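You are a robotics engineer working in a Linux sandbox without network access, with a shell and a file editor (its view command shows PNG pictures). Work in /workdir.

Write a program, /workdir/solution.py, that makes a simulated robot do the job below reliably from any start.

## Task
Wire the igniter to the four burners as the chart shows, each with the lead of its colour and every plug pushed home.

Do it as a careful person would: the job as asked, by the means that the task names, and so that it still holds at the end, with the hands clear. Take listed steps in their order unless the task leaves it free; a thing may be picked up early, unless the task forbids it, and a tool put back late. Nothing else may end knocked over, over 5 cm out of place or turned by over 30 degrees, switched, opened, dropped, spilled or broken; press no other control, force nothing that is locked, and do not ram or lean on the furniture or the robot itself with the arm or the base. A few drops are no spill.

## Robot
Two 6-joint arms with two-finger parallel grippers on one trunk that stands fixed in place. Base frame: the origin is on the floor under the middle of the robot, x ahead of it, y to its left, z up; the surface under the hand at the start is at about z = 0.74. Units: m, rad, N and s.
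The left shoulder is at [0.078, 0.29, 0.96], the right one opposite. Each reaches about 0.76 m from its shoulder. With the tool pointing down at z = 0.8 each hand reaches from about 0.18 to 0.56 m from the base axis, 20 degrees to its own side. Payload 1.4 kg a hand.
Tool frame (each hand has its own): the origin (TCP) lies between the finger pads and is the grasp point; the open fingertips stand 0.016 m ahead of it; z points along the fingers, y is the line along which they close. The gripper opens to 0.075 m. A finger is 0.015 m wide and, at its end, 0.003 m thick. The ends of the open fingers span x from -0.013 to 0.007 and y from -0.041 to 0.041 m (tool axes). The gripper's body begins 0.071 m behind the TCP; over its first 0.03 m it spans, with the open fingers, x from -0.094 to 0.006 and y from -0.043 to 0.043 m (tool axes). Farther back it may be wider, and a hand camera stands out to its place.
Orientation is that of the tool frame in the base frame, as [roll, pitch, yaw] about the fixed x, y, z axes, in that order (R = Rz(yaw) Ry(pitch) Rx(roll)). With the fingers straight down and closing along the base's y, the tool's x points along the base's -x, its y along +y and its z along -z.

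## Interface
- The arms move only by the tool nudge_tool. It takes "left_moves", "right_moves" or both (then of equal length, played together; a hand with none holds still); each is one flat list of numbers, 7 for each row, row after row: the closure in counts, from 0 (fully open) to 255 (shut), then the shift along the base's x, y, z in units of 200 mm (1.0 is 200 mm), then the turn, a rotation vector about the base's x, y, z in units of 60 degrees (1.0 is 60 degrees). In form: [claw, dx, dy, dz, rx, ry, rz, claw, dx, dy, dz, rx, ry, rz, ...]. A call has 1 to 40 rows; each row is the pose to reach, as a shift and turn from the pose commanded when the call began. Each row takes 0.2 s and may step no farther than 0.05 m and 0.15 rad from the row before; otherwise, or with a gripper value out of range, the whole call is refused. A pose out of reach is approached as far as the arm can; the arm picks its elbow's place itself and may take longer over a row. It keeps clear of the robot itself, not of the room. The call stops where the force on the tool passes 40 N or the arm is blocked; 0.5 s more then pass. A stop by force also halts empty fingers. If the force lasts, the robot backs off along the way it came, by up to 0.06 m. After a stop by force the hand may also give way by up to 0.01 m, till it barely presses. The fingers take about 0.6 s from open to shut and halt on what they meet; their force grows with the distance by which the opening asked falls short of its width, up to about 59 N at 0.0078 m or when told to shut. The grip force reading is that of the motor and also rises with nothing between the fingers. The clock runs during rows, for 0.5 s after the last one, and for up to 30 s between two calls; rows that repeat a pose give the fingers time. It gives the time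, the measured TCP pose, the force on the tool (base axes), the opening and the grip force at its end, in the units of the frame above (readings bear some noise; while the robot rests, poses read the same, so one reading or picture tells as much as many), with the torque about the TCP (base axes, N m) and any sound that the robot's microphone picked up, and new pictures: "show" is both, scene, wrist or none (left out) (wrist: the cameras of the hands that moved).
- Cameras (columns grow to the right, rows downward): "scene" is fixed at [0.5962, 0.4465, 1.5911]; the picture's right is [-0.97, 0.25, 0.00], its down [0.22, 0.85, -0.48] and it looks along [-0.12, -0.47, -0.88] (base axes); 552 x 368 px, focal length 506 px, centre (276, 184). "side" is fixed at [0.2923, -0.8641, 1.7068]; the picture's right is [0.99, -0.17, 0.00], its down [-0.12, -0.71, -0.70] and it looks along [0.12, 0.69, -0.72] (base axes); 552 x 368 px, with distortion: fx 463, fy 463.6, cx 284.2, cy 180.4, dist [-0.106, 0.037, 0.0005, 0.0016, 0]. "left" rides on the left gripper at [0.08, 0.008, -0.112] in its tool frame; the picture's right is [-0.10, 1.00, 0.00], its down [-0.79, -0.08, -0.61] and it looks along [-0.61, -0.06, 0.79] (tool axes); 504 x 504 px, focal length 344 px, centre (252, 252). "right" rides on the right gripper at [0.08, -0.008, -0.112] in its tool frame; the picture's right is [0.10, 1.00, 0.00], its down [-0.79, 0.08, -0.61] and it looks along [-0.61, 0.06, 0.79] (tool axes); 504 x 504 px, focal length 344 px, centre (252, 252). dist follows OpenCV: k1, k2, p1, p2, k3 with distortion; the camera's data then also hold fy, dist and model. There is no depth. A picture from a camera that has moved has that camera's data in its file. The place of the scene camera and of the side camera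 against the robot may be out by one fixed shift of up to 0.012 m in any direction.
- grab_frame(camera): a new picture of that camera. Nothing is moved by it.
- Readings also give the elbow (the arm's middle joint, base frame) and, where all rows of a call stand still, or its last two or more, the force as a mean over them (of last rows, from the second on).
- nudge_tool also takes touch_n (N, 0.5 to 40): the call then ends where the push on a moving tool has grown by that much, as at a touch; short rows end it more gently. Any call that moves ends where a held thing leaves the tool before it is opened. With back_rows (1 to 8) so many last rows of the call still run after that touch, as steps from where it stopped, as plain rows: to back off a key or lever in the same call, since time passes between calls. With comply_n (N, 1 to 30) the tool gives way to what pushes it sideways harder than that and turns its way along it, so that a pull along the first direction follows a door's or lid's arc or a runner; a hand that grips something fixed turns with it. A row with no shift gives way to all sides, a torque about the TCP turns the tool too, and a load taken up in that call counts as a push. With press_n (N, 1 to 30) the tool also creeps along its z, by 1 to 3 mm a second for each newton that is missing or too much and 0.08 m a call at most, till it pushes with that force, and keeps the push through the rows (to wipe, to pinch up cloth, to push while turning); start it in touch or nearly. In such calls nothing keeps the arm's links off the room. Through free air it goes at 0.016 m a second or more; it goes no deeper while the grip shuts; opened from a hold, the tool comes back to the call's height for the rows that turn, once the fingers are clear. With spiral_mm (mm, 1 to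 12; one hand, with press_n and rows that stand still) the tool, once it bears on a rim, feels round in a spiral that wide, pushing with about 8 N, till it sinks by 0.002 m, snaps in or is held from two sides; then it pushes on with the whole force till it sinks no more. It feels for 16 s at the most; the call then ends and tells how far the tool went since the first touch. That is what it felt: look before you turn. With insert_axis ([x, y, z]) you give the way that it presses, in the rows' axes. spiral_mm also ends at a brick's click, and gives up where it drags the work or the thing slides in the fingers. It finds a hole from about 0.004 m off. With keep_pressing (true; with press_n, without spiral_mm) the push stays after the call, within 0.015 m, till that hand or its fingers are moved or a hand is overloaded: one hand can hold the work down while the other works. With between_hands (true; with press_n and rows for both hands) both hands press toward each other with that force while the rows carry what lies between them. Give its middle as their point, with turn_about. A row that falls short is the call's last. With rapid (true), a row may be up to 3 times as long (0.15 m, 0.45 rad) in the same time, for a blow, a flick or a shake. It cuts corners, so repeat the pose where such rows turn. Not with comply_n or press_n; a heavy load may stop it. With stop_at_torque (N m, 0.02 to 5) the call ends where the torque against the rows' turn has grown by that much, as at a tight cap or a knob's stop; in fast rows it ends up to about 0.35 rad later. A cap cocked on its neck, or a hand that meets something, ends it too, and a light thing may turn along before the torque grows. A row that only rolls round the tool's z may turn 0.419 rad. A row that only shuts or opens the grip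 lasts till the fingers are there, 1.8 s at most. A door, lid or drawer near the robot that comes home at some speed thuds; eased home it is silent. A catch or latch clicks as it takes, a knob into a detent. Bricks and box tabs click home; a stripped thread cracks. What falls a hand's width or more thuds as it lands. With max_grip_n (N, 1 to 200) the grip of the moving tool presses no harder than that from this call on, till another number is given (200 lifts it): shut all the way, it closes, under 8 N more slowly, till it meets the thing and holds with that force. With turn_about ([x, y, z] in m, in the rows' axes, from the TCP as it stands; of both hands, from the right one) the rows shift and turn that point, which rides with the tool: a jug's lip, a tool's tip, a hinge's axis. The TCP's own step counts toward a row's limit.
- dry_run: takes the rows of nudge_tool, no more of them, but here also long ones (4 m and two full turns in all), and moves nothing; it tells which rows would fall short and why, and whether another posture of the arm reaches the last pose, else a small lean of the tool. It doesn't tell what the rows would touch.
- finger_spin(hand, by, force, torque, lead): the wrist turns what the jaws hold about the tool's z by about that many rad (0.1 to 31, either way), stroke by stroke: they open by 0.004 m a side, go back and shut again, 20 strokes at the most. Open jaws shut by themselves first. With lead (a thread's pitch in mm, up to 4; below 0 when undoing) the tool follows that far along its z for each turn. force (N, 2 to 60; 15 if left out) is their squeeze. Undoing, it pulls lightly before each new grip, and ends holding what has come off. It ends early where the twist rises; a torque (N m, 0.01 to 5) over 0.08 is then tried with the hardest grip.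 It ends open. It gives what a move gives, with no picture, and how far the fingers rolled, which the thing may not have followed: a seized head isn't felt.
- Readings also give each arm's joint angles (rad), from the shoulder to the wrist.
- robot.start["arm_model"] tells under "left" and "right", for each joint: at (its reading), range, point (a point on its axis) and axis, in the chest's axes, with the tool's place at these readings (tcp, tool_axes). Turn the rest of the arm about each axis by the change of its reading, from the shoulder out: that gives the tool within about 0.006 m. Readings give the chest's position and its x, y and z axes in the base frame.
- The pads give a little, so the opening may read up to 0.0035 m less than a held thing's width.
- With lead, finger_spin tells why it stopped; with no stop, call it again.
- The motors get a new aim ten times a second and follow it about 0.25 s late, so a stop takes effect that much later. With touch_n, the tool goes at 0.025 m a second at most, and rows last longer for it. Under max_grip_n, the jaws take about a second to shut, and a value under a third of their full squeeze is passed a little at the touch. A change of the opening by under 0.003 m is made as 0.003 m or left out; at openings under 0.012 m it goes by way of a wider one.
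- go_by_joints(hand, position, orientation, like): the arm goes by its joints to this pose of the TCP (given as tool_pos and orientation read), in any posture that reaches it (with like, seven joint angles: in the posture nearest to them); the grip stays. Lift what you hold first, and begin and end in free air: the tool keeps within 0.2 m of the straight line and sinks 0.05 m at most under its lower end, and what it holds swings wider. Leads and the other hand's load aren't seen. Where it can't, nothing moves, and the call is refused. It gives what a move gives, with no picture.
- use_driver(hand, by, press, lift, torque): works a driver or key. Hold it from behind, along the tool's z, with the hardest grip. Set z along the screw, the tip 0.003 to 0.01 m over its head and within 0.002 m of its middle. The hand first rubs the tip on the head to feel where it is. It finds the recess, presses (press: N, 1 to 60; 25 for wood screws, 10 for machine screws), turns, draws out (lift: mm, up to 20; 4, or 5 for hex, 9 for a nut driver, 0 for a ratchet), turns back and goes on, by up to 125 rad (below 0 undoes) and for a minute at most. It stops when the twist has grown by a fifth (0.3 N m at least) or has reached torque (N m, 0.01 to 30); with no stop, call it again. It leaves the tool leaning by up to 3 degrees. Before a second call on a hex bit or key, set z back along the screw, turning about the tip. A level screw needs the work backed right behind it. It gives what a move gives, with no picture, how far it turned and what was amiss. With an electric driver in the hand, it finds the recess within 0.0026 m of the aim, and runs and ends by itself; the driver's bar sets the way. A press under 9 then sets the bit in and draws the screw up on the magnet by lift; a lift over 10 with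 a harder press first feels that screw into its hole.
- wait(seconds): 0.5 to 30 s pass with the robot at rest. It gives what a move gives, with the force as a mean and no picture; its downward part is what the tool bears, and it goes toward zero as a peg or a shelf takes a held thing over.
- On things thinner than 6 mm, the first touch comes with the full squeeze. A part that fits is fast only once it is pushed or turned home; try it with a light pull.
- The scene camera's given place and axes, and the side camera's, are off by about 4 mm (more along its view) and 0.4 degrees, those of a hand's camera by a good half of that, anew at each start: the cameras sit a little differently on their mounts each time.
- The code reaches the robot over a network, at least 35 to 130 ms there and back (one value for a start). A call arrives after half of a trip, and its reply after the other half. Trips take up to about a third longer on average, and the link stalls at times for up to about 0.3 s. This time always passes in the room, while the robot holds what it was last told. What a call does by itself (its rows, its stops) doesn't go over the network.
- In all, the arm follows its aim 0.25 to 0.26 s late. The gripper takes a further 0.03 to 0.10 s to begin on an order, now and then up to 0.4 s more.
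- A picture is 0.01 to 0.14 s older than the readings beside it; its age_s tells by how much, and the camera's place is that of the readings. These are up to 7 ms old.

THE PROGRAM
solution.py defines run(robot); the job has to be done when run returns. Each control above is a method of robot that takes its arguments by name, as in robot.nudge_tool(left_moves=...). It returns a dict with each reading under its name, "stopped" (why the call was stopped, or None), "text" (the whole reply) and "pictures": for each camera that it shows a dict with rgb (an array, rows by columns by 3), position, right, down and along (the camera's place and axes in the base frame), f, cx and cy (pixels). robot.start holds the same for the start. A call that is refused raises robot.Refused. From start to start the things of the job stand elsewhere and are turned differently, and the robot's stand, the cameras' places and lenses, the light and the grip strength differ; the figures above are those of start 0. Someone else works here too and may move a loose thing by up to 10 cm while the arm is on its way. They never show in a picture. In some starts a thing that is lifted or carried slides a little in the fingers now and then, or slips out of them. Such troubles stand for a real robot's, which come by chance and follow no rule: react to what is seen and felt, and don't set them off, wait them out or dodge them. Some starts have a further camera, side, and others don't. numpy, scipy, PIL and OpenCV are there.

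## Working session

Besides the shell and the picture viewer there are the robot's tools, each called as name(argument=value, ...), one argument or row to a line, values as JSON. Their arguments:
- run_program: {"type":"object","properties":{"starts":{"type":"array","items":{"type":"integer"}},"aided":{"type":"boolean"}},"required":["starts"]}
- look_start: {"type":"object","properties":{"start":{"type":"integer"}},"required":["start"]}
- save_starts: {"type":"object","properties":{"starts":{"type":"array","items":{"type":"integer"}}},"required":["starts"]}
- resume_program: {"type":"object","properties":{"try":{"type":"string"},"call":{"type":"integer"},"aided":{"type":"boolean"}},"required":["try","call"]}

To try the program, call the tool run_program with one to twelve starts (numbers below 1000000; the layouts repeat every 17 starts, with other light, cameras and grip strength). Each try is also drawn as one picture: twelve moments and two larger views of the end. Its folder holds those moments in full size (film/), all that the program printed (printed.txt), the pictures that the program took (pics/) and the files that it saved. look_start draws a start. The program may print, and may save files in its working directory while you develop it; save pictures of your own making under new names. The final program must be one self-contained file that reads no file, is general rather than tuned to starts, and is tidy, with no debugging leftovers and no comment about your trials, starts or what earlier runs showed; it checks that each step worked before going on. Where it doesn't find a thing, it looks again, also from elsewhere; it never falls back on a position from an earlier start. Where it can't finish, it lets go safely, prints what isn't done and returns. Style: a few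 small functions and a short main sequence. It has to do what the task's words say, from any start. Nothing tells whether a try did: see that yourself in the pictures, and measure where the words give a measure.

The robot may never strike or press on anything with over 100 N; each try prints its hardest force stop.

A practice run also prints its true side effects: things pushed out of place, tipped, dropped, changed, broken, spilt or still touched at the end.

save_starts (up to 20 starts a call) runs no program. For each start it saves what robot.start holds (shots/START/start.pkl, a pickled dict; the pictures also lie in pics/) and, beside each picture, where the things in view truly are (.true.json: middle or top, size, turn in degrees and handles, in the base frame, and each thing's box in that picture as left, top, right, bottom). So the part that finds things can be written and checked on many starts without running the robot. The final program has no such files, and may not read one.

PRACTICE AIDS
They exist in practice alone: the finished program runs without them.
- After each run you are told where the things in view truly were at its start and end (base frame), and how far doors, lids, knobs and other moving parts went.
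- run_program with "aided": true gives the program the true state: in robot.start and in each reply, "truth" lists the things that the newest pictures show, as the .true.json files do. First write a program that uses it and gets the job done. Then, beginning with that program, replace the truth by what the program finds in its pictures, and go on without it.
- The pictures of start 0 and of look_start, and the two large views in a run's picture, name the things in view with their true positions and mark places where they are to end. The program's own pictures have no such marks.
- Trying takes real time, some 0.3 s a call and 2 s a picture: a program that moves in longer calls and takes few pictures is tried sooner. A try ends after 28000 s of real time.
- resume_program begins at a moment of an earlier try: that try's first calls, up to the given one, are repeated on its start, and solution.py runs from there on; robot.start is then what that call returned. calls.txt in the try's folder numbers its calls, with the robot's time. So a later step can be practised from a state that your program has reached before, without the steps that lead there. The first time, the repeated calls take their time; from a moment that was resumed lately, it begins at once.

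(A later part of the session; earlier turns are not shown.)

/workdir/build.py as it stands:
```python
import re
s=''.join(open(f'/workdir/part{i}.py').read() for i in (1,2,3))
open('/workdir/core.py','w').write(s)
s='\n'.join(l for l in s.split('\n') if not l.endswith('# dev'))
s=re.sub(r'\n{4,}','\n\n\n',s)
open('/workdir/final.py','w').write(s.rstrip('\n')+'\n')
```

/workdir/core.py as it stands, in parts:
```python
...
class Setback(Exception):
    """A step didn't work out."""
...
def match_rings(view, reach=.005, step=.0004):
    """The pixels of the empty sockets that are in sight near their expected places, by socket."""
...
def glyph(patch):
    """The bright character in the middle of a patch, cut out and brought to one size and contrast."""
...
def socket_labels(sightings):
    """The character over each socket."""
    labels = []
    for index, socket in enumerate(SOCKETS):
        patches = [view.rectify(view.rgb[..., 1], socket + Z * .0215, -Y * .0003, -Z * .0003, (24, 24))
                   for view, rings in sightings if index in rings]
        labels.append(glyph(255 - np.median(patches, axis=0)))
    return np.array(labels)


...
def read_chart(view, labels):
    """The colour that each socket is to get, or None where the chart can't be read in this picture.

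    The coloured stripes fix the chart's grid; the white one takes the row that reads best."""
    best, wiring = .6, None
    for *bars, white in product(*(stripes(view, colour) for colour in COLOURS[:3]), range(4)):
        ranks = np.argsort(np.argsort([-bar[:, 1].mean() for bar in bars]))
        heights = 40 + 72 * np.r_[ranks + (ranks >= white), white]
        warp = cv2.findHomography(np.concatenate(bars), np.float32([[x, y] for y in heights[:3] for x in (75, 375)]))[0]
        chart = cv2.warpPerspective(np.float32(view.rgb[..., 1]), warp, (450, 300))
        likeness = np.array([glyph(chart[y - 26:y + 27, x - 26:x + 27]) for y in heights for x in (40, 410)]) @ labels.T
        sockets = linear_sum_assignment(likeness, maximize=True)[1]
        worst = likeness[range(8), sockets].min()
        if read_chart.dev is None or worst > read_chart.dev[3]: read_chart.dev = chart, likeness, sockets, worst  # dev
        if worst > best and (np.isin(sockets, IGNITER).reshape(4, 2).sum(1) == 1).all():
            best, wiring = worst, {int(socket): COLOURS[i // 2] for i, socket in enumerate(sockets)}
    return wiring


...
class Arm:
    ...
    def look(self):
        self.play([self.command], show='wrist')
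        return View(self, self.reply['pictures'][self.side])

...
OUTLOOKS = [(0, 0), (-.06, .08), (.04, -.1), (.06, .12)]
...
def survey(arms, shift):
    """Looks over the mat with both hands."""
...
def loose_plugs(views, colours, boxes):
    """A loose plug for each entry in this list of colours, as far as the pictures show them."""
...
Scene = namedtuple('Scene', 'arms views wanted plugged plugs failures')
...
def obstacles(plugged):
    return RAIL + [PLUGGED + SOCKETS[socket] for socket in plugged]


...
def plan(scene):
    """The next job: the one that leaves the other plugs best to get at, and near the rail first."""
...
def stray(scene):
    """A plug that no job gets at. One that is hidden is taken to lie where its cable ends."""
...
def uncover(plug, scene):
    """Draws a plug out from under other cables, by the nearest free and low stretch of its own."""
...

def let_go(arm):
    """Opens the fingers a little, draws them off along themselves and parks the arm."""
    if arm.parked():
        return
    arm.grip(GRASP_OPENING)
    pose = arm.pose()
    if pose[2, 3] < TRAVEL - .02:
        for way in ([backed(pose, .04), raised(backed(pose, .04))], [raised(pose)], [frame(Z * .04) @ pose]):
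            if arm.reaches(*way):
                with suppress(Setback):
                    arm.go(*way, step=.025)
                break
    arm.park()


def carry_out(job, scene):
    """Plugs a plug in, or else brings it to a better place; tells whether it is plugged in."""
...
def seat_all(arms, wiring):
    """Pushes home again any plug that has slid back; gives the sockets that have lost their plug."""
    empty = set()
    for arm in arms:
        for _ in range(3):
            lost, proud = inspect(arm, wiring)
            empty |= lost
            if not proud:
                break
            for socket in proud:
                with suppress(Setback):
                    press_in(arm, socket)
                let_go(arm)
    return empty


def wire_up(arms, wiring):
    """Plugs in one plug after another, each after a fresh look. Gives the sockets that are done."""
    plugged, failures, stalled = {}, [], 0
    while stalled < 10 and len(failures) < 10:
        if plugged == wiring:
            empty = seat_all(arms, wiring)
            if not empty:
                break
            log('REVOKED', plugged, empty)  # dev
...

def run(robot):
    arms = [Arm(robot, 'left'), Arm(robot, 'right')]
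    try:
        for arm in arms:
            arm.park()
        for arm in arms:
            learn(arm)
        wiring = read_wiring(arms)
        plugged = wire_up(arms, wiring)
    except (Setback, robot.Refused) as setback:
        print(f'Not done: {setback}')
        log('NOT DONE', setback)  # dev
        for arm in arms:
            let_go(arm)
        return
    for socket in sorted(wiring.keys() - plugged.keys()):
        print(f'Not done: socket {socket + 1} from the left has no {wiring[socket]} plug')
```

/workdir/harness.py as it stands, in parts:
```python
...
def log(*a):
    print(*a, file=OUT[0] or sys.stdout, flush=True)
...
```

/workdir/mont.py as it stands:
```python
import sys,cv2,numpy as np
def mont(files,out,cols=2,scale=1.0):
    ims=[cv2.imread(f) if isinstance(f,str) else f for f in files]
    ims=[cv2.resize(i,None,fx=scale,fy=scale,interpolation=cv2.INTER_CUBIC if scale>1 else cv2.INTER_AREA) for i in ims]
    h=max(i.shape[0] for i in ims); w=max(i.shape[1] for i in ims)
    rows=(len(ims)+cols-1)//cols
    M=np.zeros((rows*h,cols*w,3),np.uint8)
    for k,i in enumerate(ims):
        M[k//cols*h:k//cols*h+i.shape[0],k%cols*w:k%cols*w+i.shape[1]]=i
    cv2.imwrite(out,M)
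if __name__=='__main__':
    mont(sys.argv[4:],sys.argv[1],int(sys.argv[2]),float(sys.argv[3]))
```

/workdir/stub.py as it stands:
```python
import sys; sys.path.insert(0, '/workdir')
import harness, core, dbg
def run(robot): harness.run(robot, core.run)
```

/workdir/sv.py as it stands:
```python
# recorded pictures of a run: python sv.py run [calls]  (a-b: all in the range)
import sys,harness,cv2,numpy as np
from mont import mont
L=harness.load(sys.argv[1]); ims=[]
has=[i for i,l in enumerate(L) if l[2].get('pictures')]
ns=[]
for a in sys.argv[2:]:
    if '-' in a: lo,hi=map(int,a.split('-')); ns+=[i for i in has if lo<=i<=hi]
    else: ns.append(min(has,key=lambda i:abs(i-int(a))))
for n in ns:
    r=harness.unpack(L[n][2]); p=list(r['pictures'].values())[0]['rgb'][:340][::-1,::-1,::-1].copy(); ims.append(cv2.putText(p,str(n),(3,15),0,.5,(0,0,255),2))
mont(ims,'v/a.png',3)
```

```bash
cd /workdir && for d in $(ls -d runs/03[23]*); do echo $d; grep -v calibrate $d/log.txt | tail -n 22 | cut -c1-170; done
```

```text
runs/032_start87
  [86] t=226.4 stopped in row 5 (left hand): the force on the tool passed its limit at 40 N (the readings are from after the stop); the commanded pose is now the measured
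SETBACK stopped in row 5 (left hand): the force on the tool passed its limit at 40 N (the readings are from after the stop); the commanded pose is now the measured one
survey 95 b(-117,231,90) 0.73 b(-111,-161,-91) 0.51 r(-124,-186,-87) 0.74 w(-61,267,91) 0.87 w(-45,-129,-89) 0.83 y(-161,285,90) 0.86 y(-164,-109,-90) 0.83 
  options r-2:2.13 y+3:2.26 w-6:2.28 b+0:2.32 b-4:2.44 w+5:2.59 w-5:2.69
JOB left red (-124.5,-185.7,-28.6|y-87 p4 r1) (35, 0, 0) 2
  above (-127.0,-189.0,-30.4|y-84 p0 r-1) 0.78 0.02
  style (35, 18, 0) 2 448
  near (-125.5,-190.6,-29.9|y-83 p1 r-0) 0.91
  off [ 1.1 -1.7  2.2 -6.9 -7.4 -1.7]
  width 0.0117
  hold 105 (-2.8,-0.4,1.3|y1 p3 r0) 0.69 w 0.0117 [([516, 218, 776], -90.0, 91), ([469, 188, 815], -91.0, 92)]
  lack 3.4
  hold 107 (-2.7,-0.5,1.2|y1 p4 r1) 0.55 w 0.0117 [([516, 218, 776], -90.0, 91), ([492, 161, 775], -91.0, 92)]
  lack 4.0
  resync [-1.1 -0.3 -2.1  0.6  4.1 -1.7]
  aimed (-27.8,0.3,0.9|y-0 p0 r-0)
  light -1.9 (-14.9,0.3,-1.0|y0 p0 r0) [-0.1, -0.8, -2.5]
  [113] t=330.9 heard: snap
  push 20 3.3 snap
  push -6 3.1 snap
  push 14 3.6 snap
DONE
runs/033_start82
  push 14 1.9 snap
survey 126 b(-189,-29,-96) 0.79 b(-44,333,59) 0.77 r(-146,215,84) 0.78 y(-207,-201,-95) 0.83 y(-162,191,84) 0.80 
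  options r+1:0.39 b+0:0.78 b-4:1.07 b+4:1.54 y+3:1.61 y-7:1.77 r+None:1.89
JOB right red (-146.1,215.5,-29.1|y84 p4 r1) (41, 0, -12) 1
  above (-145.2,219.8,-31.4|y79 p-2 r-11) 0.61 0.04
  style (35, 0, 0) 1 681
  near (-146.4,221.2,-29.4|y81 p-3 r1) 0.65
  off [ 1.2  0.1  3.5  8.5 -6.9 -4.5]
  width 0.0117
  hold 136 (-3.8,0.5,-2.8|y-1 p4 r0) 0.75 w 0.0117 [([417, -11, 812], -90.0, 94), ([467, -40, 776], -90.0, 91)]
  lack 3.9
  hold 138 (-3.5,0.5,-3.0|y-1 p5 r-0) 0.74 w 0.0117 [([442, 17, 777], -89.0, 94), ([467, -40, 776], -90.0, 91)]
  lack 4.9
  resync [-1.2 -1.8  0.3 -5.5  1.5 -0.8]
  aimed (-27.5,-0.3,-0.6|y-0 p-0 r0)
  light -1.1 (-14.1,-1.0,-1.2|y-0 p0 r-0) [-3.4, -0.4, -0.5]
  push 20 0.4 
  [145] t=433.6 heard: snap
  push 24 3.3 snap
  push -6 2.8 snap
  push 14 3.4 snap
DONE
```

```bash
cd /workdir && export OMP_NUM_THREADS=1 && python - <<'E'
s=open('part3.py').read()
a=s.index("def wire_up"); b=s.index("def run(robot)")
s=s[:a]+'''def take_stock(arms, wiring, plugged, failures, outlook):
    """Looks how the plugs lie now, and strikes off any socket that has lost its plug."""
    views = survey(arms, OUTLOOKS[outlook % len(OUTLOOKS)])
    for socket in {socket for view in views for socket in match_rings(view)} & plugged.keys():
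        log('REVOKED', socket)  # dev
        del plugged[socket]
    wanted = {socket: colour for socket, colour in wiring.items() if socket not in plugged}
    return Scene(arms, views, wanted, plugged, loose_plugs(views, list(wanted.values()), obstacles(plugged)), failures)


def wire_up(arms, wiring):
    """Plugs in one plug after another, each after a fresh look. Gives the sockets that are done."""
    plugged, failures, stalled = {}, [], 0
    while stalled < 12 and len(failures) < 20:
        job, stalled = None, stalled + 1
        try:
            if plugged == wiring:
                plugged = seat_all(arms, wiring)
                if plugged == wiring:
                    break
            scene = take_stock(arms, wiring, plugged, failures, max(stalled - 2, 0))
            job = plan(scene)
            if job and carry_out(job, scene):
                plugged[job.socket], stalled = job.plug.colour, 0
            elif not job and stalled > 2:
                uncover(stray(scene), scene)
        except Setback as setback:
            print(f'Trying again: {setback}')
            log('SETBACK', setback)  # dev
            failures += [job] if job else []
        for arm in arms:
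            let_go(arm)
    return plugged


'''+s[b:]
s=s.replace('''gives the sockets that have lost their plug."""
    empty = set()''','''gives the sockets that still have their plug."""
    empty = set()''')
s=s.replace('''                let_go(arm)
    return empty
''','''                let_go(arm)
    if empty: log('REVOKED', empty)  # dev
    return {socket: colour for socket, colour in wiring.items() if socket not in empty}
''')
open('part3.py','w').write(s)
s=open('part1.py').read()
s=s.replace('''        labels.append(glyph(''','''        if not patches:
            raise Setback('a socket is nowhere to be seen')
        labels.append(glyph(''')
s=s.replace('''        chart = cv2.warpPerspective(''','''        if warp is None:
            continue
        chart = cv2.warpPerspective(''')
open('part1.py','w').write(s)
E
python build.py; cp stub.py solution.py; cp core.py old/core_034.py; mkdir -p old/p034; cp part?.py old/p034/; python -m pyflakes final.py 2>&1 | head
```

```text
python3.13: No module named pyflakes
```

run_program(
  starts=[73,77,79,85,88,89,93,97,98,99,100,101],
  aided=true,
)

```text
start 73: the program ran to its end; ended at 730 s after 273 calls; force stops 1, the hardest at 40 N; side effects: none; picture: runs/034_start73/film.png
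truly, at the start (base frame, m): red ignition lead middle [0.383, 0.019, 0.746]; red lead plug middle [0.329, 0.208, 0.746], turned 100.0 degrees; red lead plug middle [0.461, -0.163, 0.746], turned 129.0 degrees; yellow ignition lead middle [0.302, -0.036, 0.743]; yellow lead plug middle [0.308, 0.161, 0.746], turned 1.0 degrees; yellow lead plug middle [0.312, -0.233, 0.746], turned -179.0 degrees; blue ignition lead middle [0.341, 0.062, 0.743]; blue lead plug middle [0.416, 0.239, 0.746], turned -26.0 degrees; blue lead plug middle [0.331, -0.129, 0.746], turned -175.0 degrees; white ignition lead middle [0.438, -0.109, 0.743]; white lead plug middle [0.446, 0.087, 0.746], turned 11.0 degrees; white lead plug middle [0.418, -0.305, 0.746], turned 175.0 degrees
truly, at the end (base frame, m): red ignition lead middle [0.372, 0.011, 0.758]; red lead plug middle [0.467, 0.068, 0.776], turned -136.0 degrees; red lead plug middle [0.466, 0.009, 0.776], turned -114.0 degrees; yellow ignition lead middle [0.373, -0.133, 0.761]; yellow lead plug middle [0.467, -0.03, 0.776], turned -90.0 degrees; yellow lead plug middle [0.467, -0.236, 0.776], turned -89.0 degrees; blue ignition lead middle [0.372, 0.034, 0.76]; blue lead plug middle [0.467, 0.136, 0.776], turned -89.0 degrees; blue lead plug middle [0.466, -0.07, 0.777], turned -91.0 degrees; white ignition lead middle [0.378, -0.105, 0.757]; white lead plug middle [0.467, -0.11, 0.776], turned -90.0 degrees; white lead plug middle [0.467, -0.168, 0.776], turned -90.0 degrees

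start 77: the program ran to its end; ended at 742 s after 269 calls; force stops 0; side effects: none; picture: runs/034_start77/film.png
truly, at the start (base frame, m): red ignition lead middle [0.427, 0.0, 0.743]; red lead plug middle [0.435, 0.197, 0.746], turned 0.0 degrees; red lead plug middle [0.435, -0.197, 0.746], turned 180.0 degrees; yellow ignition lead middle [0.32, 0.005, 0.743]; yellow lead plug middle [0.332, 0.202, 0.746], turned 0.0 degrees; yellow lead plug middle [0.313, -0.192, 0.746], turned 172.0 degrees; blue ignition lead middle [0.352, -0.058, 0.743]; blue lead plug middle [0.394, 0.135, 0.746], turned -10.0 degrees; blue lead plug middle [0.325, -0.253, 0.746], turned 170.0 degrees; white ignition lead middle [0.46, -0.101, 0.743]; white lead plug middle [0.458, 0.096, 0.746], turned 3.0 degrees; white lead plug middle [0.478, -0.297, 0.746], turned -177.0 degrees
truly, at the end (base frame, m): red ignition lead middle [0.414, 0.079, 0.757]; red lead plug middle [0.517, 0.118, 0.776], turned -90.0 degrees; red lead plug middle [0.517, 0.06, 0.776], turned -90.0 degrees; yellow ignition lead middle [0.422, -0.082, 0.762]; yellow lead plug middle [0.517, 0.02, 0.776], turned -90.0 degrees; yellow lead plug middle [0.517, -0.186, 0.776], turned -91.0 degrees; blue ignition lead middle [0.423, 0.083, 0.759]; blue lead plug middle [0.517, 0.186, 0.776], turned -90.0 degrees; blue lead plug middle [0.517, -0.02, 0.776], turned -90.0 degrees; white ignition lead middle [0.414, -0.089, 0.757]; white lead plug middle [0.517, -0.06, 0.776], turned -90.0 degrees; white lead plug middle [0.517, -0.118, 0.776], turned -90.0 degrees

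start 79: the program ran to its end; ended at 713 s after 265 calls; force stops 0; side effects: none; picture: runs/034_start79/film.png
truly, at the start (base frame, m): red ignition lead middle [0.377, 0.1, 0.743]; red lead plug middle [0.385, 0.297, 0.746], turned 0.0 degrees; red lead plug middle [0.385, -0.097, 0.746], turned 180.0 degrees; yellow ignition lead middle [0.281, 0.032, 0.743]; yellow lead plug middle [0.305, 0.227, 0.746], turned -5.0 degrees; blue ignition lead middle [0.442, -0.014, 0.743]; blue lead plug middle [0.449, 0.181, 0.746], turned 2.0 degrees; blue lead plug middle [0.465, -0.208, 0.746], turned -173.0 degrees; white ignition lead middle [0.41, 0.114, 0.743]; white lead plug middle [0.437, 0.308, 0.746], turned -10.0 degrees; white lead plug middle [0.416, -0.082, 0.746], turned 180.0 degrees
truly, at the end (base frame, m): red ignition lead middle [0.37, 0.162, 0.759]; red lead plug middle [0.467, 0.218, 0.776], turned -90.0 degrees; red lead plug middle [0.467, 0.16, 0.776], turned -90.0 degrees; yellow ignition lead middle [0.376, 0.032, 0.764]; yellow lead plug middle [0.467, 0.12, 0.776], turned -90.0 degrees; yellow lead plug middle [0.467, -0.086, 0.775], turned -90.0 degrees; blue ignition lead middle [0.376, 0.17, 0.758]; blue lead plug middle [0.467, 0.286, 0.776], turned 121.0 degrees; blue lead plug middle [0.467, 0.08, 0.776], turned -90.0 degrees; white ignition lead middle [0.371, 0.04, 0.76]; white lead plug middle [0.467, 0.04, 0.776], turned -91.0 degrees; white lead plug middle [0.467, -0.018, 0.776], turned 12.0 degrees

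start 85: the program ran to its end; ended at 835 s after 304 calls; force stops 1, the hardest at 40 N; side effects: none; picture: runs/034_start85/film.png
truly, at the start (base frame, m): red ignition lead middle [0.377, 0.01, 0.743]; red lead plug middle [0.379, 0.207, 0.746], turned 2.0 degrees; red lead plug middle [0.391, -0.186, 0.746], turned -178.0 degrees; yellow ignition lead middle [0.337, -0.075, 0.743]; yellow lead plug middle [0.296, 0.117, 0.746], turned 14.0 degrees; yellow lead plug middle [0.394, -0.264, 0.746], turned -166.0 degrees; blue ignition lead middle [0.322, 0.09, 0.744]; blue lead plug middle [0.333, 0.287, 0.746], turned -2.0 degrees; blue lead plug middle [0.292, -0.103, 0.747], turned 156.0 degrees; white ignition lead middle [0.431, 0.039, 0.743]; white lead plug middle [0.45, 0.235, 0.746], turned -3.0 degrees; white lead plug middle [0.428, -0.158, 0.746], turned 177.0 degrees
truly, at the end (base frame, m): red ignition lead middle [0.365, 0.09, 0.758]; red lead plug middle [0.467, 0.118, 0.776], turned -90.0 degrees; red lead plug middle [0.467, 0.06, 0.776], turned -90.0 degrees; yellow ignition lead middle [0.372, -0.085, 0.764]; yellow lead plug middle [0.467, 0.02, 0.776], turned -89.0 degrees; yellow lead plug middle [0.467, -0.186, 0.776], turned -90.0 degrees; blue ignition lead middle [0.372, 0.091, 0.767]; blue lead plug middle [0.466, 0.186, 0.775], turned -89.0 degrees; blue lead plug middle [0.467, -0.02, 0.776], turned -90.0 degrees; white ignition lead middle [0.376, -0.053, 0.765]; white lead plug middle [0.467, -0.06, 0.776], turned -90.0 degrees; white lead plug middle [0.467, -0.118, 0.776], turned 89.0 degrees
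Trying again: stopped in row 14 (right hand): the force on the tool passed its limit at 40 N (the readings are from after the stop); the commanded pose is now the measured one

start 88: the program ran to its end; ended at 726 s after 266 calls; force stops 0; side effects: none; picture: runs/034_start88/film.png
truly, at the start (base frame, m): red ignition lead middle [0.36, -0.118, 0.743]; red lead plug middle [0.372, 0.078, 0.746], turned -1.0 degrees; red lead plug middle [0.364, -0.315, 0.746], turned 179.0 degrees; yellow ignition lead middle [0.265, -0.106, 0.743]; yellow lead plug middle [0.265, 0.09, 0.746], turned 2.0 degrees; yellow lead plug middle [0.28, -0.303, 0.746], turned -178.0 degrees; blue ignition lead middle [0.442, 0.052, 0.743]; blue lead plug middle [0.451, 0.247, 0.746], turned -2.0 degrees; blue lead plug middle [0.45, -0.144, 0.746], turned 174.0 degrees; white ignition lead middle [0.43, -0.127, 0.744]; white lead plug middle [0.447, 0.067, 0.747], turned 3.0 degrees; white lead plug middle [0.431, -0.323, 0.746], turned -177.0 degrees; wiring chart middle [0.723, -0.083, 0.873], turned -93.0 degrees
truly, at the end (base frame, m): red ignition lead middle [0.363, 0.03, 0.758]; red lead plug middle [0.467, 0.068, 0.776], turned -90.0 degrees; red lead plug middle [0.467, 0.01, 0.776], turned -90.0 degrees; yellow ignition lead middle [0.372, -0.132, 0.762]; yellow lead plug middle [0.467, -0.03, 0.776], turned -90.0 degrees; yellow lead plug middle [0.467, -0.236, 0.776], turned -90.0 degrees; blue ignition lead middle [0.372, 0.036, 0.76]; blue lead plug middle [0.466, 0.135, 0.776], turned -87.0 degrees; blue lead plug middle [0.466, -0.069, 0.776], turned -92.0 degrees; white ignition lead middle [0.364, -0.14, 0.757]; white lead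 plug middle [0.467, -0.11, 0.776], turned -90.0 degrees; white lead plug middle [0.467, -0.168, 0.776], turned -89.0 degrees

start 89: the program ran to its end; ended at 763 s after 283 calls; force stops 0; side effects: none; picture: runs/034_start89/film.png
truly, at the start (base frame, m): red ignition lead middle [0.408, -0.114, 0.744]; red lead plug middle [0.446, 0.077, 0.746], turned -7.0 degrees; red lead plug middle [0.41, -0.308, 0.746], turned -175.0 degrees; yellow ignition lead middle [0.324, 0.021, 0.743]; yellow lead plug middle [0.362, 0.214, 0.746], turned -8.0 degrees; yellow lead plug middle [0.304, -0.175, 0.746], turned 178.0 degrees; blue ignition lead middle [0.341, -0.129, 0.743]; blue lead plug middle [0.377, 0.063, 0.746], turned -11.0 degrees; blue lead plug middle [0.341, -0.325, 0.746], turned -179.0 degrees; white ignition lead middle [0.404, -0.037, 0.743]; white lead plug middle [0.402, 0.156, 0.746], turned -1.0 degrees; white lead plug middle [0.448, -0.225, 0.746], turned -170.0 degrees
truly, at the end (base frame, m): red ignition lead middle [0.377, -0.003, 0.76]; red lead plug middle [0.467, 0.068, 0.776], turned -126.0 degrees; red lead plug middle [0.467, 0.01, 0.776], turned -89.0 degrees; yellow ignition lead middle [0.373, -0.131, 0.763]; yellow lead plug middle [0.467, -0.03, 0.776], turned -90.0 degrees; yellow lead plug middle [0.467, -0.236, 0.776], turned -90.0 degrees; blue ignition lead middle [0.373, 0.034, 0.758]; blue lead plug middle [0.467, 0.136, 0.776], turned -90.0 degrees; blue lead plug middle [0.467, -0.07, 0.776], turned -90.0 degrees; white ignition lead middle [0.369, -0.118, 0.757]; white lead plug middle [0.467, -0.11, 0.776], turned -90.0 degrees; white lead plug middle [0.467, -0.168, 0.776],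 turned -90.0 degrees
Trying again: the fingers did not close on the plug alone

start 93: the program ran to its end; ended at 967 s after 342 calls; force stops 0; side effects: none; picture: runs/034_start93/film.png
truly, at the start (base frame, m): red ignition lead middle [0.386, -0.114, 0.743]; red lead plug middle [0.383, 0.083, 0.746], turned 3.0 degrees; red lead plug middle [0.404, -0.31, 0.746], turned -177.0 degrees; yellow ignition lead middle [0.29, -0.134, 0.744]; yellow lead plug middle [0.314, 0.061, 0.747], turned -4.0 degrees; yellow lead plug middle [0.288, -0.33, 0.746], turned 179.0 degrees; blue ignition lead middle [0.302, 0.002, 0.743]; blue lead plug middle [0.286, 0.198, 0.746], turned 4.0 degrees; blue lead plug middle [0.335, -0.193, 0.746], turned -173.0 degrees; white ignition lead middle [0.435, -0.022, 0.743]; white lead plug middle [0.441, 0.174, 0.746], turned 1.0 degrees; white lead plug middle [0.445, -0.219, 0.746], turned -179.0 degrees; wiring chart middle [0.69, 0.071, 0.873], turned -89.0 degrees
truly, at the end (base frame, m): red ignition lead middle [0.389, -0.004, 0.758]; red lead plug middle [0.467, 0.01, 0.776], turned 0.0 degrees; red lead plug middle [0.467, 0.068, 0.776], turned -89.0 degrees; yellow ignition lead middle [0.375, -0.133, 0.761]; yellow lead plug middle [0.467, -0.03, 0.776], turned -90.0 degrees; yellow lead plug middle [0.466, -0.236, 0.776], turned -90.0 degrees; blue ignition lead middle [0.396, 0.011, 0.767]; blue lead plug middle [0.467, 0.135, 0.776], turned -88.0 degrees; blue lead plug middle [0.467, -0.07, 0.776], turned -90.0 degrees; white ignition lead middle [0.371, -0.109, 0.756]; white lead plug middle [0.467, -0.11, 0.776], turned -91.0 degrees; white lead plug middle [0.467, -0.168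, 0.776], turned -90.0 degrees
Trying again: a pose is out of reach
Trying again: a pose is out of reach

start 97: the program ran to its end; ended at 814 s after 282 calls; force stops 1, the hardest at 40 N; side effects: none; picture: runs/034_start97/film.png
truly, at the start (base frame, m): red ignition lead middle [0.496, -0.03, 0.743]; red lead plug middle [0.492, 0.166, 0.746], turned 4.0 degrees; red lead plug middle [0.517, -0.226, 0.746], turned -176.0 degrees; yellow ignition lead middle [0.345, 0.038, 0.743]; yellow lead plug middle [0.348, 0.235, 0.746], turned 2.0 degrees; yellow lead plug middle [0.359, -0.158, 0.746], turned -178.0 degrees; blue ignition lead middle [0.383, -0.039, 0.743]; blue lead plug middle [0.382, 0.158, 0.746], turned 3.0 degrees; blue lead plug middle [0.399, -0.235, 0.746], turned -177.0 degrees; white ignition lead middle [0.453, -0.005, 0.743]; white lead plug middle [0.454, 0.192, 0.746], turned 2.0 degrees; white lead plug middle [0.468, -0.202, 0.746], turned -178.0 degrees
truly, at the end (base frame, m): red ignition lead middle [0.414, 0.141, 0.756]; red lead plug middle [0.517, 0.168, 0.776], turned -90.0 degrees; red lead plug middle [0.517, 0.11, 0.776], turned -90.0 degrees; yellow ignition lead middle [0.422, -0.033, 0.762]; yellow lead plug middle [0.517, 0.07, 0.776], turned -89.0 degrees; yellow lead plug middle [0.517, -0.136, 0.776], turned -90.0 degrees; blue ignition lead middle [0.424, 0.133, 0.757]; blue lead plug middle [0.517, 0.236, 0.776], turned -90.0 degrees; blue lead plug middle [0.517, 0.03, 0.776], turned -90.0 degrees; white ignition lead middle [0.414, -0.039, 0.758]; white lead plug middle [0.517, -0.01, 0.776], turned -90.0 degrees; white lead plug middle [0.517, -0.068, 0.776], turned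 -90.0 degrees

start 98: the program ran to its end; ended at 772 s after 266 calls; force stops 0; side effects: none; picture: runs/034_start98/film.png
truly, at the start (base frame, m): red ignition lead middle [0.425, 0.072, 0.745]; red lead plug middle [0.37, 0.261, 0.747], turned 25.0 degrees; red lead plug middle [0.464, -0.122, 0.746], turned -177.0 degrees; yellow ignition lead middle [0.344, -0.001, 0.743]; yellow lead plug middle [0.341, 0.196, 0.746], turned 3.0 degrees; yellow lead plug middle [0.363, -0.197, 0.746], turned -177.0 degrees; blue ignition lead middle [0.41, 0.133, 0.743]; blue lead plug middle [0.445, 0.327, 0.746], turned -6.0 degrees; blue lead plug middle [0.393, -0.062, 0.746], turned 172.0 degrees; white ignition lead middle [0.456, -0.016, 0.743]; white lead plug middle [0.495, 0.178, 0.746], turned -10.0 degrees; white lead plug middle [0.419, -0.21, 0.746], turned 164.0 degrees
truly, at the end (base frame, m): red ignition lead middle [0.416, 0.121, 0.761]; red lead plug middle [0.517, 0.168, 0.776], turned 148.0 degrees; red lead plug middle [0.517, 0.11, 0.776], turned -91.0 degrees; yellow ignition lead middle [0.423, -0.032, 0.76]; yellow lead plug middle [0.517, 0.07, 0.776], turned -89.0 degrees; yellow lead plug middle [0.517, -0.136, 0.776], turned -91.0 degrees; blue ignition lead middle [0.423, 0.132, 0.758]; blue lead plug middle [0.517, 0.236, 0.776], turned -89.0 degrees; blue lead plug middle [0.517, 0.03, 0.776], turned -90.0 degrees; white ignition lead middle [0.427, -0.011, 0.761]; white lead plug middle [0.517, -0.01, 0.776], turned -91.0 degrees; white lead plug middle [0.517, -0.068, 0.776], turned -52.0 degrees

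start 99: the program ran to its end; ended at 748 s after 273 calls; force stops 0; side effects: none; picture: runs/034_start99/film.png
truly, at the start (base frame, m): red ignition lead middle [0.351, -0.018, 0.743]; red lead plug middle [0.346, 0.177, 0.746], turned 3.0 degrees; red lead plug middle [0.379, -0.212, 0.746], turned -179.0 degrees; yellow ignition lead middle [0.287, -0.105, 0.743]; yellow lead plug middle [0.318, 0.09, 0.746], turned -7.0 degrees; yellow lead plug middle [0.272, -0.301, 0.746], turned 173.0 degrees; blue ignition lead middle [0.382, 0.042, 0.744]; blue lead plug middle [0.437, 0.232, 0.746], turned -11.0 degrees; blue lead plug middle [0.294, -0.131, 0.747], turned 137.0 degrees; white ignition lead middle [0.426, -0.14, 0.743]; white lead plug middle [0.418, 0.057, 0.746], turned 5.0 degrees; white lead plug middle [0.449, -0.335, 0.746], turned -176.0 degrees
truly, at the end (base frame, m): red ignition lead middle [0.374, -0.045, 0.759]; red lead plug middle [0.467, 0.018, 0.776], turned -90.0 degrees; red lead plug middle [0.467, -0.04, 0.776], turned -89.0 degrees; yellow ignition lead middle [0.373, -0.183, 0.76]; yellow lead plug middle [0.466, -0.08, 0.775], turned -90.0 degrees; yellow lead plug middle [0.467, -0.286, 0.776], turned -89.0 degrees; blue ignition lead middle [0.374, -0.015, 0.756]; blue lead plug middle [0.466, 0.086, 0.775], turned -88.0 degrees; blue lead plug middle [0.467, -0.12, 0.776], turned -89.0 degrees; white ignition lead middle [0.37, -0.163, 0.757]; white lead plug middle [0.467, -0.16, 0.776], turned -90.0 degrees; white lead plug middle [0.467, -0.218, 0.776], turned -91.0 degrees

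start 100: the program ran to its end; ended at 768 s after 286 calls; force stops 0; side effects: none; picture: runs/034_start100/film.png
truly, at the start (base frame, m): red ignition lead middle [0.492, -0.216, 0.744]; red lead plug middle [0.504, -0.021, 0.746], turned -3.0 degrees; red lead plug middle [0.519, -0.41, 0.746], turned -169.0 degrees; yellow ignition lead middle [0.335, -0.07, 0.743]; yellow lead plug middle [0.363, 0.125, 0.746], turned -3.0 degrees; yellow lead plug middle [0.322, -0.265, 0.746], turned 174.0 degrees; blue ignition lead middle [0.372, -0.162, 0.743]; blue lead plug middle [0.331, 0.031, 0.747], turned 19.0 degrees; blue lead plug middle [0.418, -0.354, 0.746], turned -167.0 degrees; white ignition lead middle [0.491, -0.061, 0.743]; white lead plug middle [0.496, 0.136, 0.746], turned 0.0 degrees; white lead plug middle [0.508, -0.257, 0.746], turned -177.0 degrees
truly, at the end (base frame, m): red ignition lead middle [0.426, -0.052, 0.76]; red lead plug middle [0.517, 0.018, 0.775], turned -155.0 degrees; red lead plug middle [0.517, -0.04, 0.776], turned -90.0 degrees; yellow ignition lead middle [0.423, -0.183, 0.762]; yellow lead plug middle [0.517, -0.08, 0.776], turned -90.0 degrees; yellow lead plug middle [0.517, -0.286, 0.776], turned -90.0 degrees; blue ignition lead middle [0.423, -0.022, 0.759]; blue lead plug middle [0.517, 0.086, 0.776], turned -89.0 degrees; blue lead plug middle [0.517, -0.12, 0.776], turned -90.0 degrees; white ignition lead middle [0.418, -0.167, 0.758]; white lead plug middle [0.517, -0.16, 0.776], turned -90.0 degrees; white lead plug middle [0.517, -0.218, 0.776], turned -90.0 degrees
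Trying again: the plug is no longer there

start 101: the program ran to its end; ended at 755 s after 269 calls; force stops 0; side effects: none; picture: runs/034_start101/film.png
truly, at the start (base frame, m): red ignition lead middle [0.418, 0.004, 0.744]; red lead plug middle [0.411, 0.201, 0.747], turned 6.0 degrees; red lead plug middle [0.434, -0.193, 0.746], turned -179.0 degrees; yellow ignition lead middle [0.438, 0.112, 0.744]; yellow lead plug middle [0.419, 0.305, 0.746], turned 10.0 degrees; yellow lead plug middle [0.494, -0.074, 0.746], turned -160.0 degrees; blue ignition lead middle [0.386, 0.038, 0.743]; blue lead plug middle [0.395, 0.234, 0.746], turned 0.0 degrees; blue lead plug middle [0.393, -0.159, 0.746], turned 180.0 degrees; white ignition lead middle [0.453, -0.072, 0.743]; white lead plug middle [0.488, 0.115, 0.746], turned -19.0 degrees; white lead plug middle [0.479, -0.263, 0.746], turned -174.0 degrees
truly, at the end (base frame, m): red ignition lead middle [0.424, 0.054, 0.758]; red lead plug middle [0.517, 0.118, 0.776], turned -89.0 degrees; red lead plug middle [0.517, 0.06, 0.776], turned -90.0 degrees; yellow ignition lead middle [0.427, -0.07, 0.766]; yellow lead plug middle [0.517, -0.186, 0.775], turned -90.0 degrees; yellow lead plug middle [0.517, 0.02, 0.776], turned -89.0 degrees; blue ignition lead middle [0.423, 0.083, 0.76]; blue lead plug middle [0.517, 0.186, 0.776], turned -91.0 degrees; blue lead plug middle [0.517, -0.02, 0.776], turned -90.0 degrees; white ignition lead middle [0.432, -0.055, 0.757]; white lead plug middle [0.517, -0.06, 0.776], turned -89.0 degrees; white lead plug middle [0.517, -0.118, 0.776], turned -90.0 degrees
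```

```bash
cd /workdir; for s in 73 85 97 93 89; do echo == $s; grep -v calibrate runs/034_start$s/log.txt | cut -c1-200 | grep -B8 -A3 "stopped\|SETBACK\|pop\|thud"; done; grep -c "COVERED" runs/034_*/log.txt | tr '\n' ' '; grep "PRESS\|REVOK\|pop\|thud" runs/034_*/log.txt
```

```text
== 73
chart 27 0 left {2: 'red', 1: 'red', 3: 'yellow', 7: 'yellow', 4: 'blue', 0: 'blue', 5: 'white', 6: 'white'} 0.9322656
survey 39 b(-63,290,63) 0.74 b(-148,-79,-87) 0.53 r(-149,259,94) 0.83 r(-20,-111,-72) 0.52 w(-61,-256,-92) 0.81 w(-34,137,103) 0.83 y(-171,210,91) 0.80 y(-166,-184,-90) 0.80 
  options r-2:1.15 b+0:1.68 b-4:1.76 w+5:2.25 b+4:2.48 b-0:2.56 r-None:2.65
JOB left red (-20.1,-110.6,-28.2|y-72 p5 r-1) (41, 18, 0) 2
  above (-19.0,-115.0,-31.4|y-62 p-1 r0) 0.98 0.01
  style (41, 18, 12) 2 4699
  near (-17.6,-115.4,-30.8|y-62 p1 r-1) 0.9
  off [ 0.8 -0.2  0.6 -3.1 -2.  -1.3]
  [45] t=116.6 stopped in row 1 (left hand): the force on the tool passed its limit at 40 N (the readings are from after the stop); the commanded pose is now the measured one
  width 0.0117
  hold 49 (-1.0,-0.2,-1.5|y0 p1 r-0) 0.69 w 0.0117 [([318, 219, 746], -177.0, 90), ([427, 42, 811], -64.0, 91)]
  lack 0.0
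== 85
survey 153 b(-189,-104,-99) 0.79 b(-145,289,89) 0.72 r(-96,218,50) 0.97 y(-196,96,107) 0.69 
  options y+3:1.15 r+1:1.92 b+0:2.43 b-4:2.57 y+None:2.65 b+4:3.10 b-0:3.40
JOB right yellow (-195.8,96.1,-28.8|y107 p-0 r-1) (41, 0, 0) 3
  above (-201.2,102.9,-30.5|y108 p-3 r4) 0.7 0.03
  style (41, 0, 0) 3 1949
  near (-201.8,103.5,-27.9|y107 p3 r1) 0.6
  off [ 1.3  0.5  1.3  1.5 -4.7 -0. ]
  width 0.0119
  [161] t=452.7 stopped in row 14 (right hand): the force on the tool passed its limit at 40 N (the readings are from after the stop); the commanded pose is now the measured one
SETBACK stopped in row 14 (right hand): the force on the tool passed its limit at 40 N (the readings are from after the stop); the commanded pose is now the measured one
survey 172 b(-146,280,89) 0.82 b(-164,-114,-94) 0.76 r(-115,124,31) 0.88 y(-137,88,73) 0.84 
  options y+3:2.81 r+1:3.34 y+None:4.31 b-0:4.38 b+4:4.62 r+None:4.84 b+0:5.56
JOB right yellow (-137.4,88.1,-29.2|y73 p1 r-17) (41, 0, 0) 3
== 97
  width 0.0118
  hold 75 (-0.7,0.3,0.2|y-0 p1 r0) 0.48 w 0.0118 [([517, -10, 776], -90.0, 90), ([475, -100, 814], -90.0, 91)]
  lack 0.0
  resync [-0.9 -1.2 -1.6 -2.9  8.2 -0. ]
  hold 78 (0.1,0.2,-0.0|y-0 p1 r0) 0.64 w 0.0118 [([517, -10, 776], -90.0, 90), ([495, -68, 777], -89.0, 90)]
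  lack 0.0
  aimed (-27.7,0.3,-0.4|y0 p0 r-0)
  light -3.1 (-16.1,-2.2,0.1|y-0 p0 r-0) [-4.2, 0.0, -0.2]
  [83] t=249.2 heard: snap | stopped in row 11 (right hand): the force on the tool passed its limit at 40 N (the readings are from after the stop); the commanded pose is now the measured one
  push 20 3.4 snap
  push -6 3.1 snap
  push 14 2.9 snap
== 93
  off [ 0.5 -1.   1.6 -2.2 -2.6 -1.5]
  width 0.0118
  hold 52 (-0.2,-0.5,-0.1|y0 p2 r0) 0.62 w 0.0118 [([439, 165, 746], -20.0, 90), ([425, -136, 818], -90.0, 91)]
  lack 0.0
  resync [-0.4  1.3 -2.5  2.9  1.8 -0.6]
  resync [-0.2 -2.1  2.8 -0.2 -0.6  1.8]
  hold 56 (-1.7,-0.4,-0.1|y0 p6 r-0) 0.6 w 0.0118 [([435, 152, 746], -18.0, 90), ([443, -165, 773], -90.0, 89)]
  lack 0.0
SETBACK a pose is out of reach
survey 65 b(-194,248,93) 0.75 b(-143,-142,-80) 0.80 r(-95,133,92) 0.78 r(-75,-260,-88) 0.77 w(-35,-126,-29) 1.04 w(-45,202,74) 0.83 y(-191,-281,-91) 0.84 y(-166,111,87) 0.84 
  options w-6:1.93 b-4:2.13 r-2:2.31 w+5:2.34 r+1:2.42 y+3:2.68 y-7:2.71
JOB left white (-35.2,-126.5,-29.2|y-29 p-0 r1) (41, 0, 0) 6
--
  hold 75 (0.9,-0.2,1.6|y-0 p2 r-1) 0.51 w 0.0118 [([429, 153, 749], -18.0, 90), ([429, -137, 818], -90.0, 92)]
  lack 0.0
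  resync [ 0.6  1.2  1.4 -1.6 -5.4 -0.4]
  resync [-0.9  1.6 -8.1 10.3  6.9 -0.3]
  hold 79 (0.9,-0.3,1.7|y-0 p1 r-1) 0.51 w 0.0118 [([434, 150, 746], -20.0, 90), ([445, -168, 777], -90.0, 90)]
  lack 0.0
  resync [  1.   -2.2   8.6 -12.6   0.   -3.4]
  aimed (-28.4,1.2,0.1|y0 p0 r0)
SETBACK a pose is out of reach
survey 91 b(-194,247,93) 0.74 b(-142,-141,-79) 0.79 r(-96,132,91) 0.79 r(-75,-260,-89) 0.61 w(-47,200,74) 0.78 w(-23,-126,-28) 0.56 y(-190,-281,-91) 0.78 y(-167,110,87) 0.83 
  options b-4:2.05 r-2:2.20 w-6:2.30 r+1:2.31 w+5:2.45 y+3:2.60 y-7:2.63
JOB left blue (-142.0,-140.7,-31.2|y-79 p-3 r7) (41, 0, 0) 4
== 89
survey 181 r(-76,116,60) 0.82 y(-116,264,79) 0.85 y(-179,-124,-94) 0.77 
  options r+1:1.26 y+3:1.67 y+7:2.47 y-3:2.53 r+None:2.76 y-7:2.93 y+None:3.17
JOB right red (-75.5,116.0,-29.2|y60 p0 r-5) (41, 0, 0) 1
  above (-76.1,121.1,-30.6|y60 p1 r22) 0.86 0.01
  style (41, 0, 0) 1 658
  near (-73.9,122.8,-28.9|y59 p1 r24) 0.99
  off [-0.7 -0.6 -1.1  1.7  6.4 -1.3]
  width 0.0166
SETBACK the fingers did not close on the plug alone
survey 198 r(-72,115,59) 0.64 y(-116,264,80) 0.89 y(-179,-124,-94) 0.79 
  options y+3:1.67 r+1:1.96 y+7:2.47 y-3:2.53 y-7:2.95 y+None:3.17 r+None:3.46
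JOB right yellow (-116.0,264.1,-30.7|y80 p-2 r-3) (41, 0, 0) 3
runs/034_start100/log.txt:0 runs/034_start101/log.txt:0 runs/034_start73/log.txt:0 runs/034_start77/log.txt:0 runs/034_start79/log.txt:0 runs/034_start85/log.txt:1 runs/034_start88/log.txt:0 runs/034_start89/log.txt:0 runs/034_start93/log.txt:1 runs/034_start97/log.txt:0 runs/034_start98/log.txt:0 runs/034_start99/log.txt:0 runs/034_start100/log.txt:PRESS 7 0.0118 [-0.   0.1  0.4  1.4 -1.4 -0.5]
runs/034_start99/log.txt:PRESS 1 0.0118 [-0.3  0.4 -1.2  0.9  3.7  1.1]
```

```bash
cd /workdir && export OMP_NUM_THREADS=1 && grep -v calibrate runs/034_start93/log.txt | cut -c1-170 | sed -n 8,20p; grep -v calibrate runs/034_start93/log.txt | cut -c1-170 | grep -A14 "JOB.*white" | tail -42; grep -A4 -B3 PRESS runs/034_start100/log.txt runs/034_start99/log.txt | cut -c1-170;  python sv.py 034_start85 153 156 158 162-172
```

```text
  options w-6:2.10 w+5:2.33 b-4:2.46 r-2:2.55 r+1:2.66 w-5:2.88 w+6:3.20
JOB left white (-35.5,-169.7,-29.0|y-90 p1 r5) (41, 18, 0) 6
  above (-34.6,-171.6,-31.8|y-89 p1 r0) 0.91 0.0
  style (41, 18, 0) 6 0
  near (-35.1,-172.5,-31.0|y-90 p-0 r-1) 0.94
  off [ 0.5 -1.   1.6 -2.2 -2.6 -1.5]
  width 0.0118
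  hold 52 (-0.2,-0.5,-0.1|y0 p2 r0) 0.62 w 0.0118 [([439, 165, 746], -20.0, 90), ([425, -136, 818], -90.0, 91)]
  lack 0.0
  resync [-0.4  1.3 -2.5  2.9  1.8 -0.6]
  resync [-0.2 -2.1  2.8 -0.2 -0.6  1.8]
  hold 56 (-1.7,-0.4,-0.1|y0 p6 r-0) 0.6 w 0.0118 [([435, 152, 746], -18.0, 90), ([443, -165, 773], -90.0, 89)]
  lack 0.0
SETBACK a pose is out of reach
--
JOB right white (-22.0,-126.9,-27.0|y-24 p0 r7) (41, 10, 0) 6
  above (-24.8,-125.8,-25.1|y155 p-6 r-6) 0.7 0.0
COVERED
  PULL left (-82.0,-89.5,-33.0|y-38 p0 r0) (-145.8,-39.7,-33.0|y-38 p0 r0) (25, 0, 0)
  seen (-82.0,-93.5,-33.0|y-41 p0 r0)
  down [ 2.2 -1.5  0.5 -7.3 -1.7 -0.1]
  width 0.0026
survey 139 b(-194,256,96) 0.65 r(-96,132,91) 0.77 r(-75,-260,-88) 0.72 w(-92,-89,-31) 1.11 w(-41,201,75) 0.82 y(-191,-281,-91) 0.85 y(-175,108,76) 0.86 
  options w+5:1.31 w-6:1.67 w+6:2.11 r-2:2.19 r+1:2.30 w-5:2.47 y-7:2.55
JOB right white (-41.1,200.8,-30.0|y75 p-0 r1) (41, -10, 0) 5
  above (-40.2,204.6,-32.1|y73 p1 r-6) 0.77 0.0
  style (41, -10, 0) 5 0
  near (-41.0,205.7,-29.6|y74 p-2 r-1) 0.61
  off [ 0.4  1.2 -0.2  4.2 -4.5  1.1]
  width 0.0122
  hold 149 (-0.5,0.6,2.5|y-0 p1 r-0) 0.62 w 0.0122 [([421, -136, 817], -90.0, 91), ([389, -144, 749], -110.0, 83)]
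  lack 0.0
  hold 151 (-0.6,0.6,2.8|y-0 p2 r-0) 0.92 w 0.0122 [([442, -111, 776], -90.0, 90), ([389, -144, 749], -110.0, 83)]
  lack 0.0
  resync [-1.6 -0.8 -1.5 -1.2  0.9 -1.2]
  resync [ 2.7  1.2  1.8  4.7 -4.1  1.2]
  aimed (-29.5,-0.8,-0.8|y-0 p-0 r-0)
  light -1.2 (-14.2,-1.3,-0.3|y-1 p1 r0) [-2.5, 1.0, -1.9]
  [158] t=458.0 heard: snap
--
JOB left white (-89.9,-93.8,-28.2|y-26 p1 r-3) (41, 0, 0) 6
  above (-86.3,-96.0,-31.9|y-19 p-4 r-3) 0.87 0.0
  style (41, -10, 0) 6 450
  near (-86.5,-96.9,-30.0|y-19 p-7 r-3) 0.87
  off [ 0.4 -0.4  1.2 -0.5  0.4  1.5]
  width 0.0118
  hold 179 (-0.6,-0.6,0.4|y0 p1 r0) 0.55 w 0.0118 [([467, -110, 776], -90.0, 91), ([423, -139, 818], -90.0, 90)]
  lack 0.0
  hold 181 (-0.7,-0.6,0.4|y0 p2 r0) 0.65 w 0.0118 [([467, -110, 776], -90.0, 91), ([441, -168, 778], -90.0, 90)]
  lack 0.0
  aimed (-27.7,-1.5,1.1|y-0 p-0 r-0)
  light 0.4 (-12.6,0.3,-0.7|y0 p0 r-0) [-3.7, 0.4, -1.4]
  [186] t=538.3 heard: snap
  push 20 5.0 snap
  push -6 4.1 snap
runs/034_start100/log.txt-  push 14 0.8 snap
runs/034_start100/log.txt-INSPECT left [] 2:-0.8/0.66 1:-1.0/0.86 3:-0.8/0.93 4:-0.7/1.00 0:0.2/0.78 5:-1.0/0.99
runs/034_start100/log.txt-INSPECT right [] 2:-0.5/0.86 3:0.1/0.90 7:-0.9/0.82 4:0.4/0.87 5:0.2/0.81 6:-0.2/0.48
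runs/034_start100/log.txt:PRESS 7 0.0118 [-0.   0.1  0.4  1.4 -1.4 -0.5]
runs/034_start100/log.txt-  push 20 -0.3 snap
runs/034_start100/log.txt-INSPECT right [] 2:-0.8/0.81 3:-0.1/0.94 7:-0.5/0.77 4:0.1/0.87 5:0.1/0.76 6:-0.3/0.54
runs/034_start100/log.txt-END calls 286 t 768.1 real 1052 cpu 111
--
runs/034_start99/log.txt-  push -6 2.1 snap
runs/034_start99/log.txt-  push 14 2.8 snap
runs/034_start99/log.txt-INSPECT left [] 2:-1.8/0.67 1:-3.3/0.82 3:-2.5/0.95 4:-1.8/1.04 0:-1.9/0.76 5:-1.8/0.97
runs/034_start99/log.txt:PRESS 1 0.0118 [-0.3  0.4 -1.2  0.9  3.7  1.1]
runs/034_start99/log.txt-  push 20 1.5 snap
runs/034_start99/log.txt-INSPECT left [] 2:-1.4/0.67 1:-1.3/0.78 3:-2.2/0.94 4:-1.4/1.02 0:-1.7/0.76 5:-1.4/0.96
runs/034_start99/log.txt-INSPECT right [] 2:-0.2/0.90 3:-0.8/0.91 7:-0.3/0.79 4:0.3/0.83 5:0.4/0.85 6:-0.5/0.51
runs/034_start99/log.txt-END calls 273 t 748.0 real 1020 cpu 108
```

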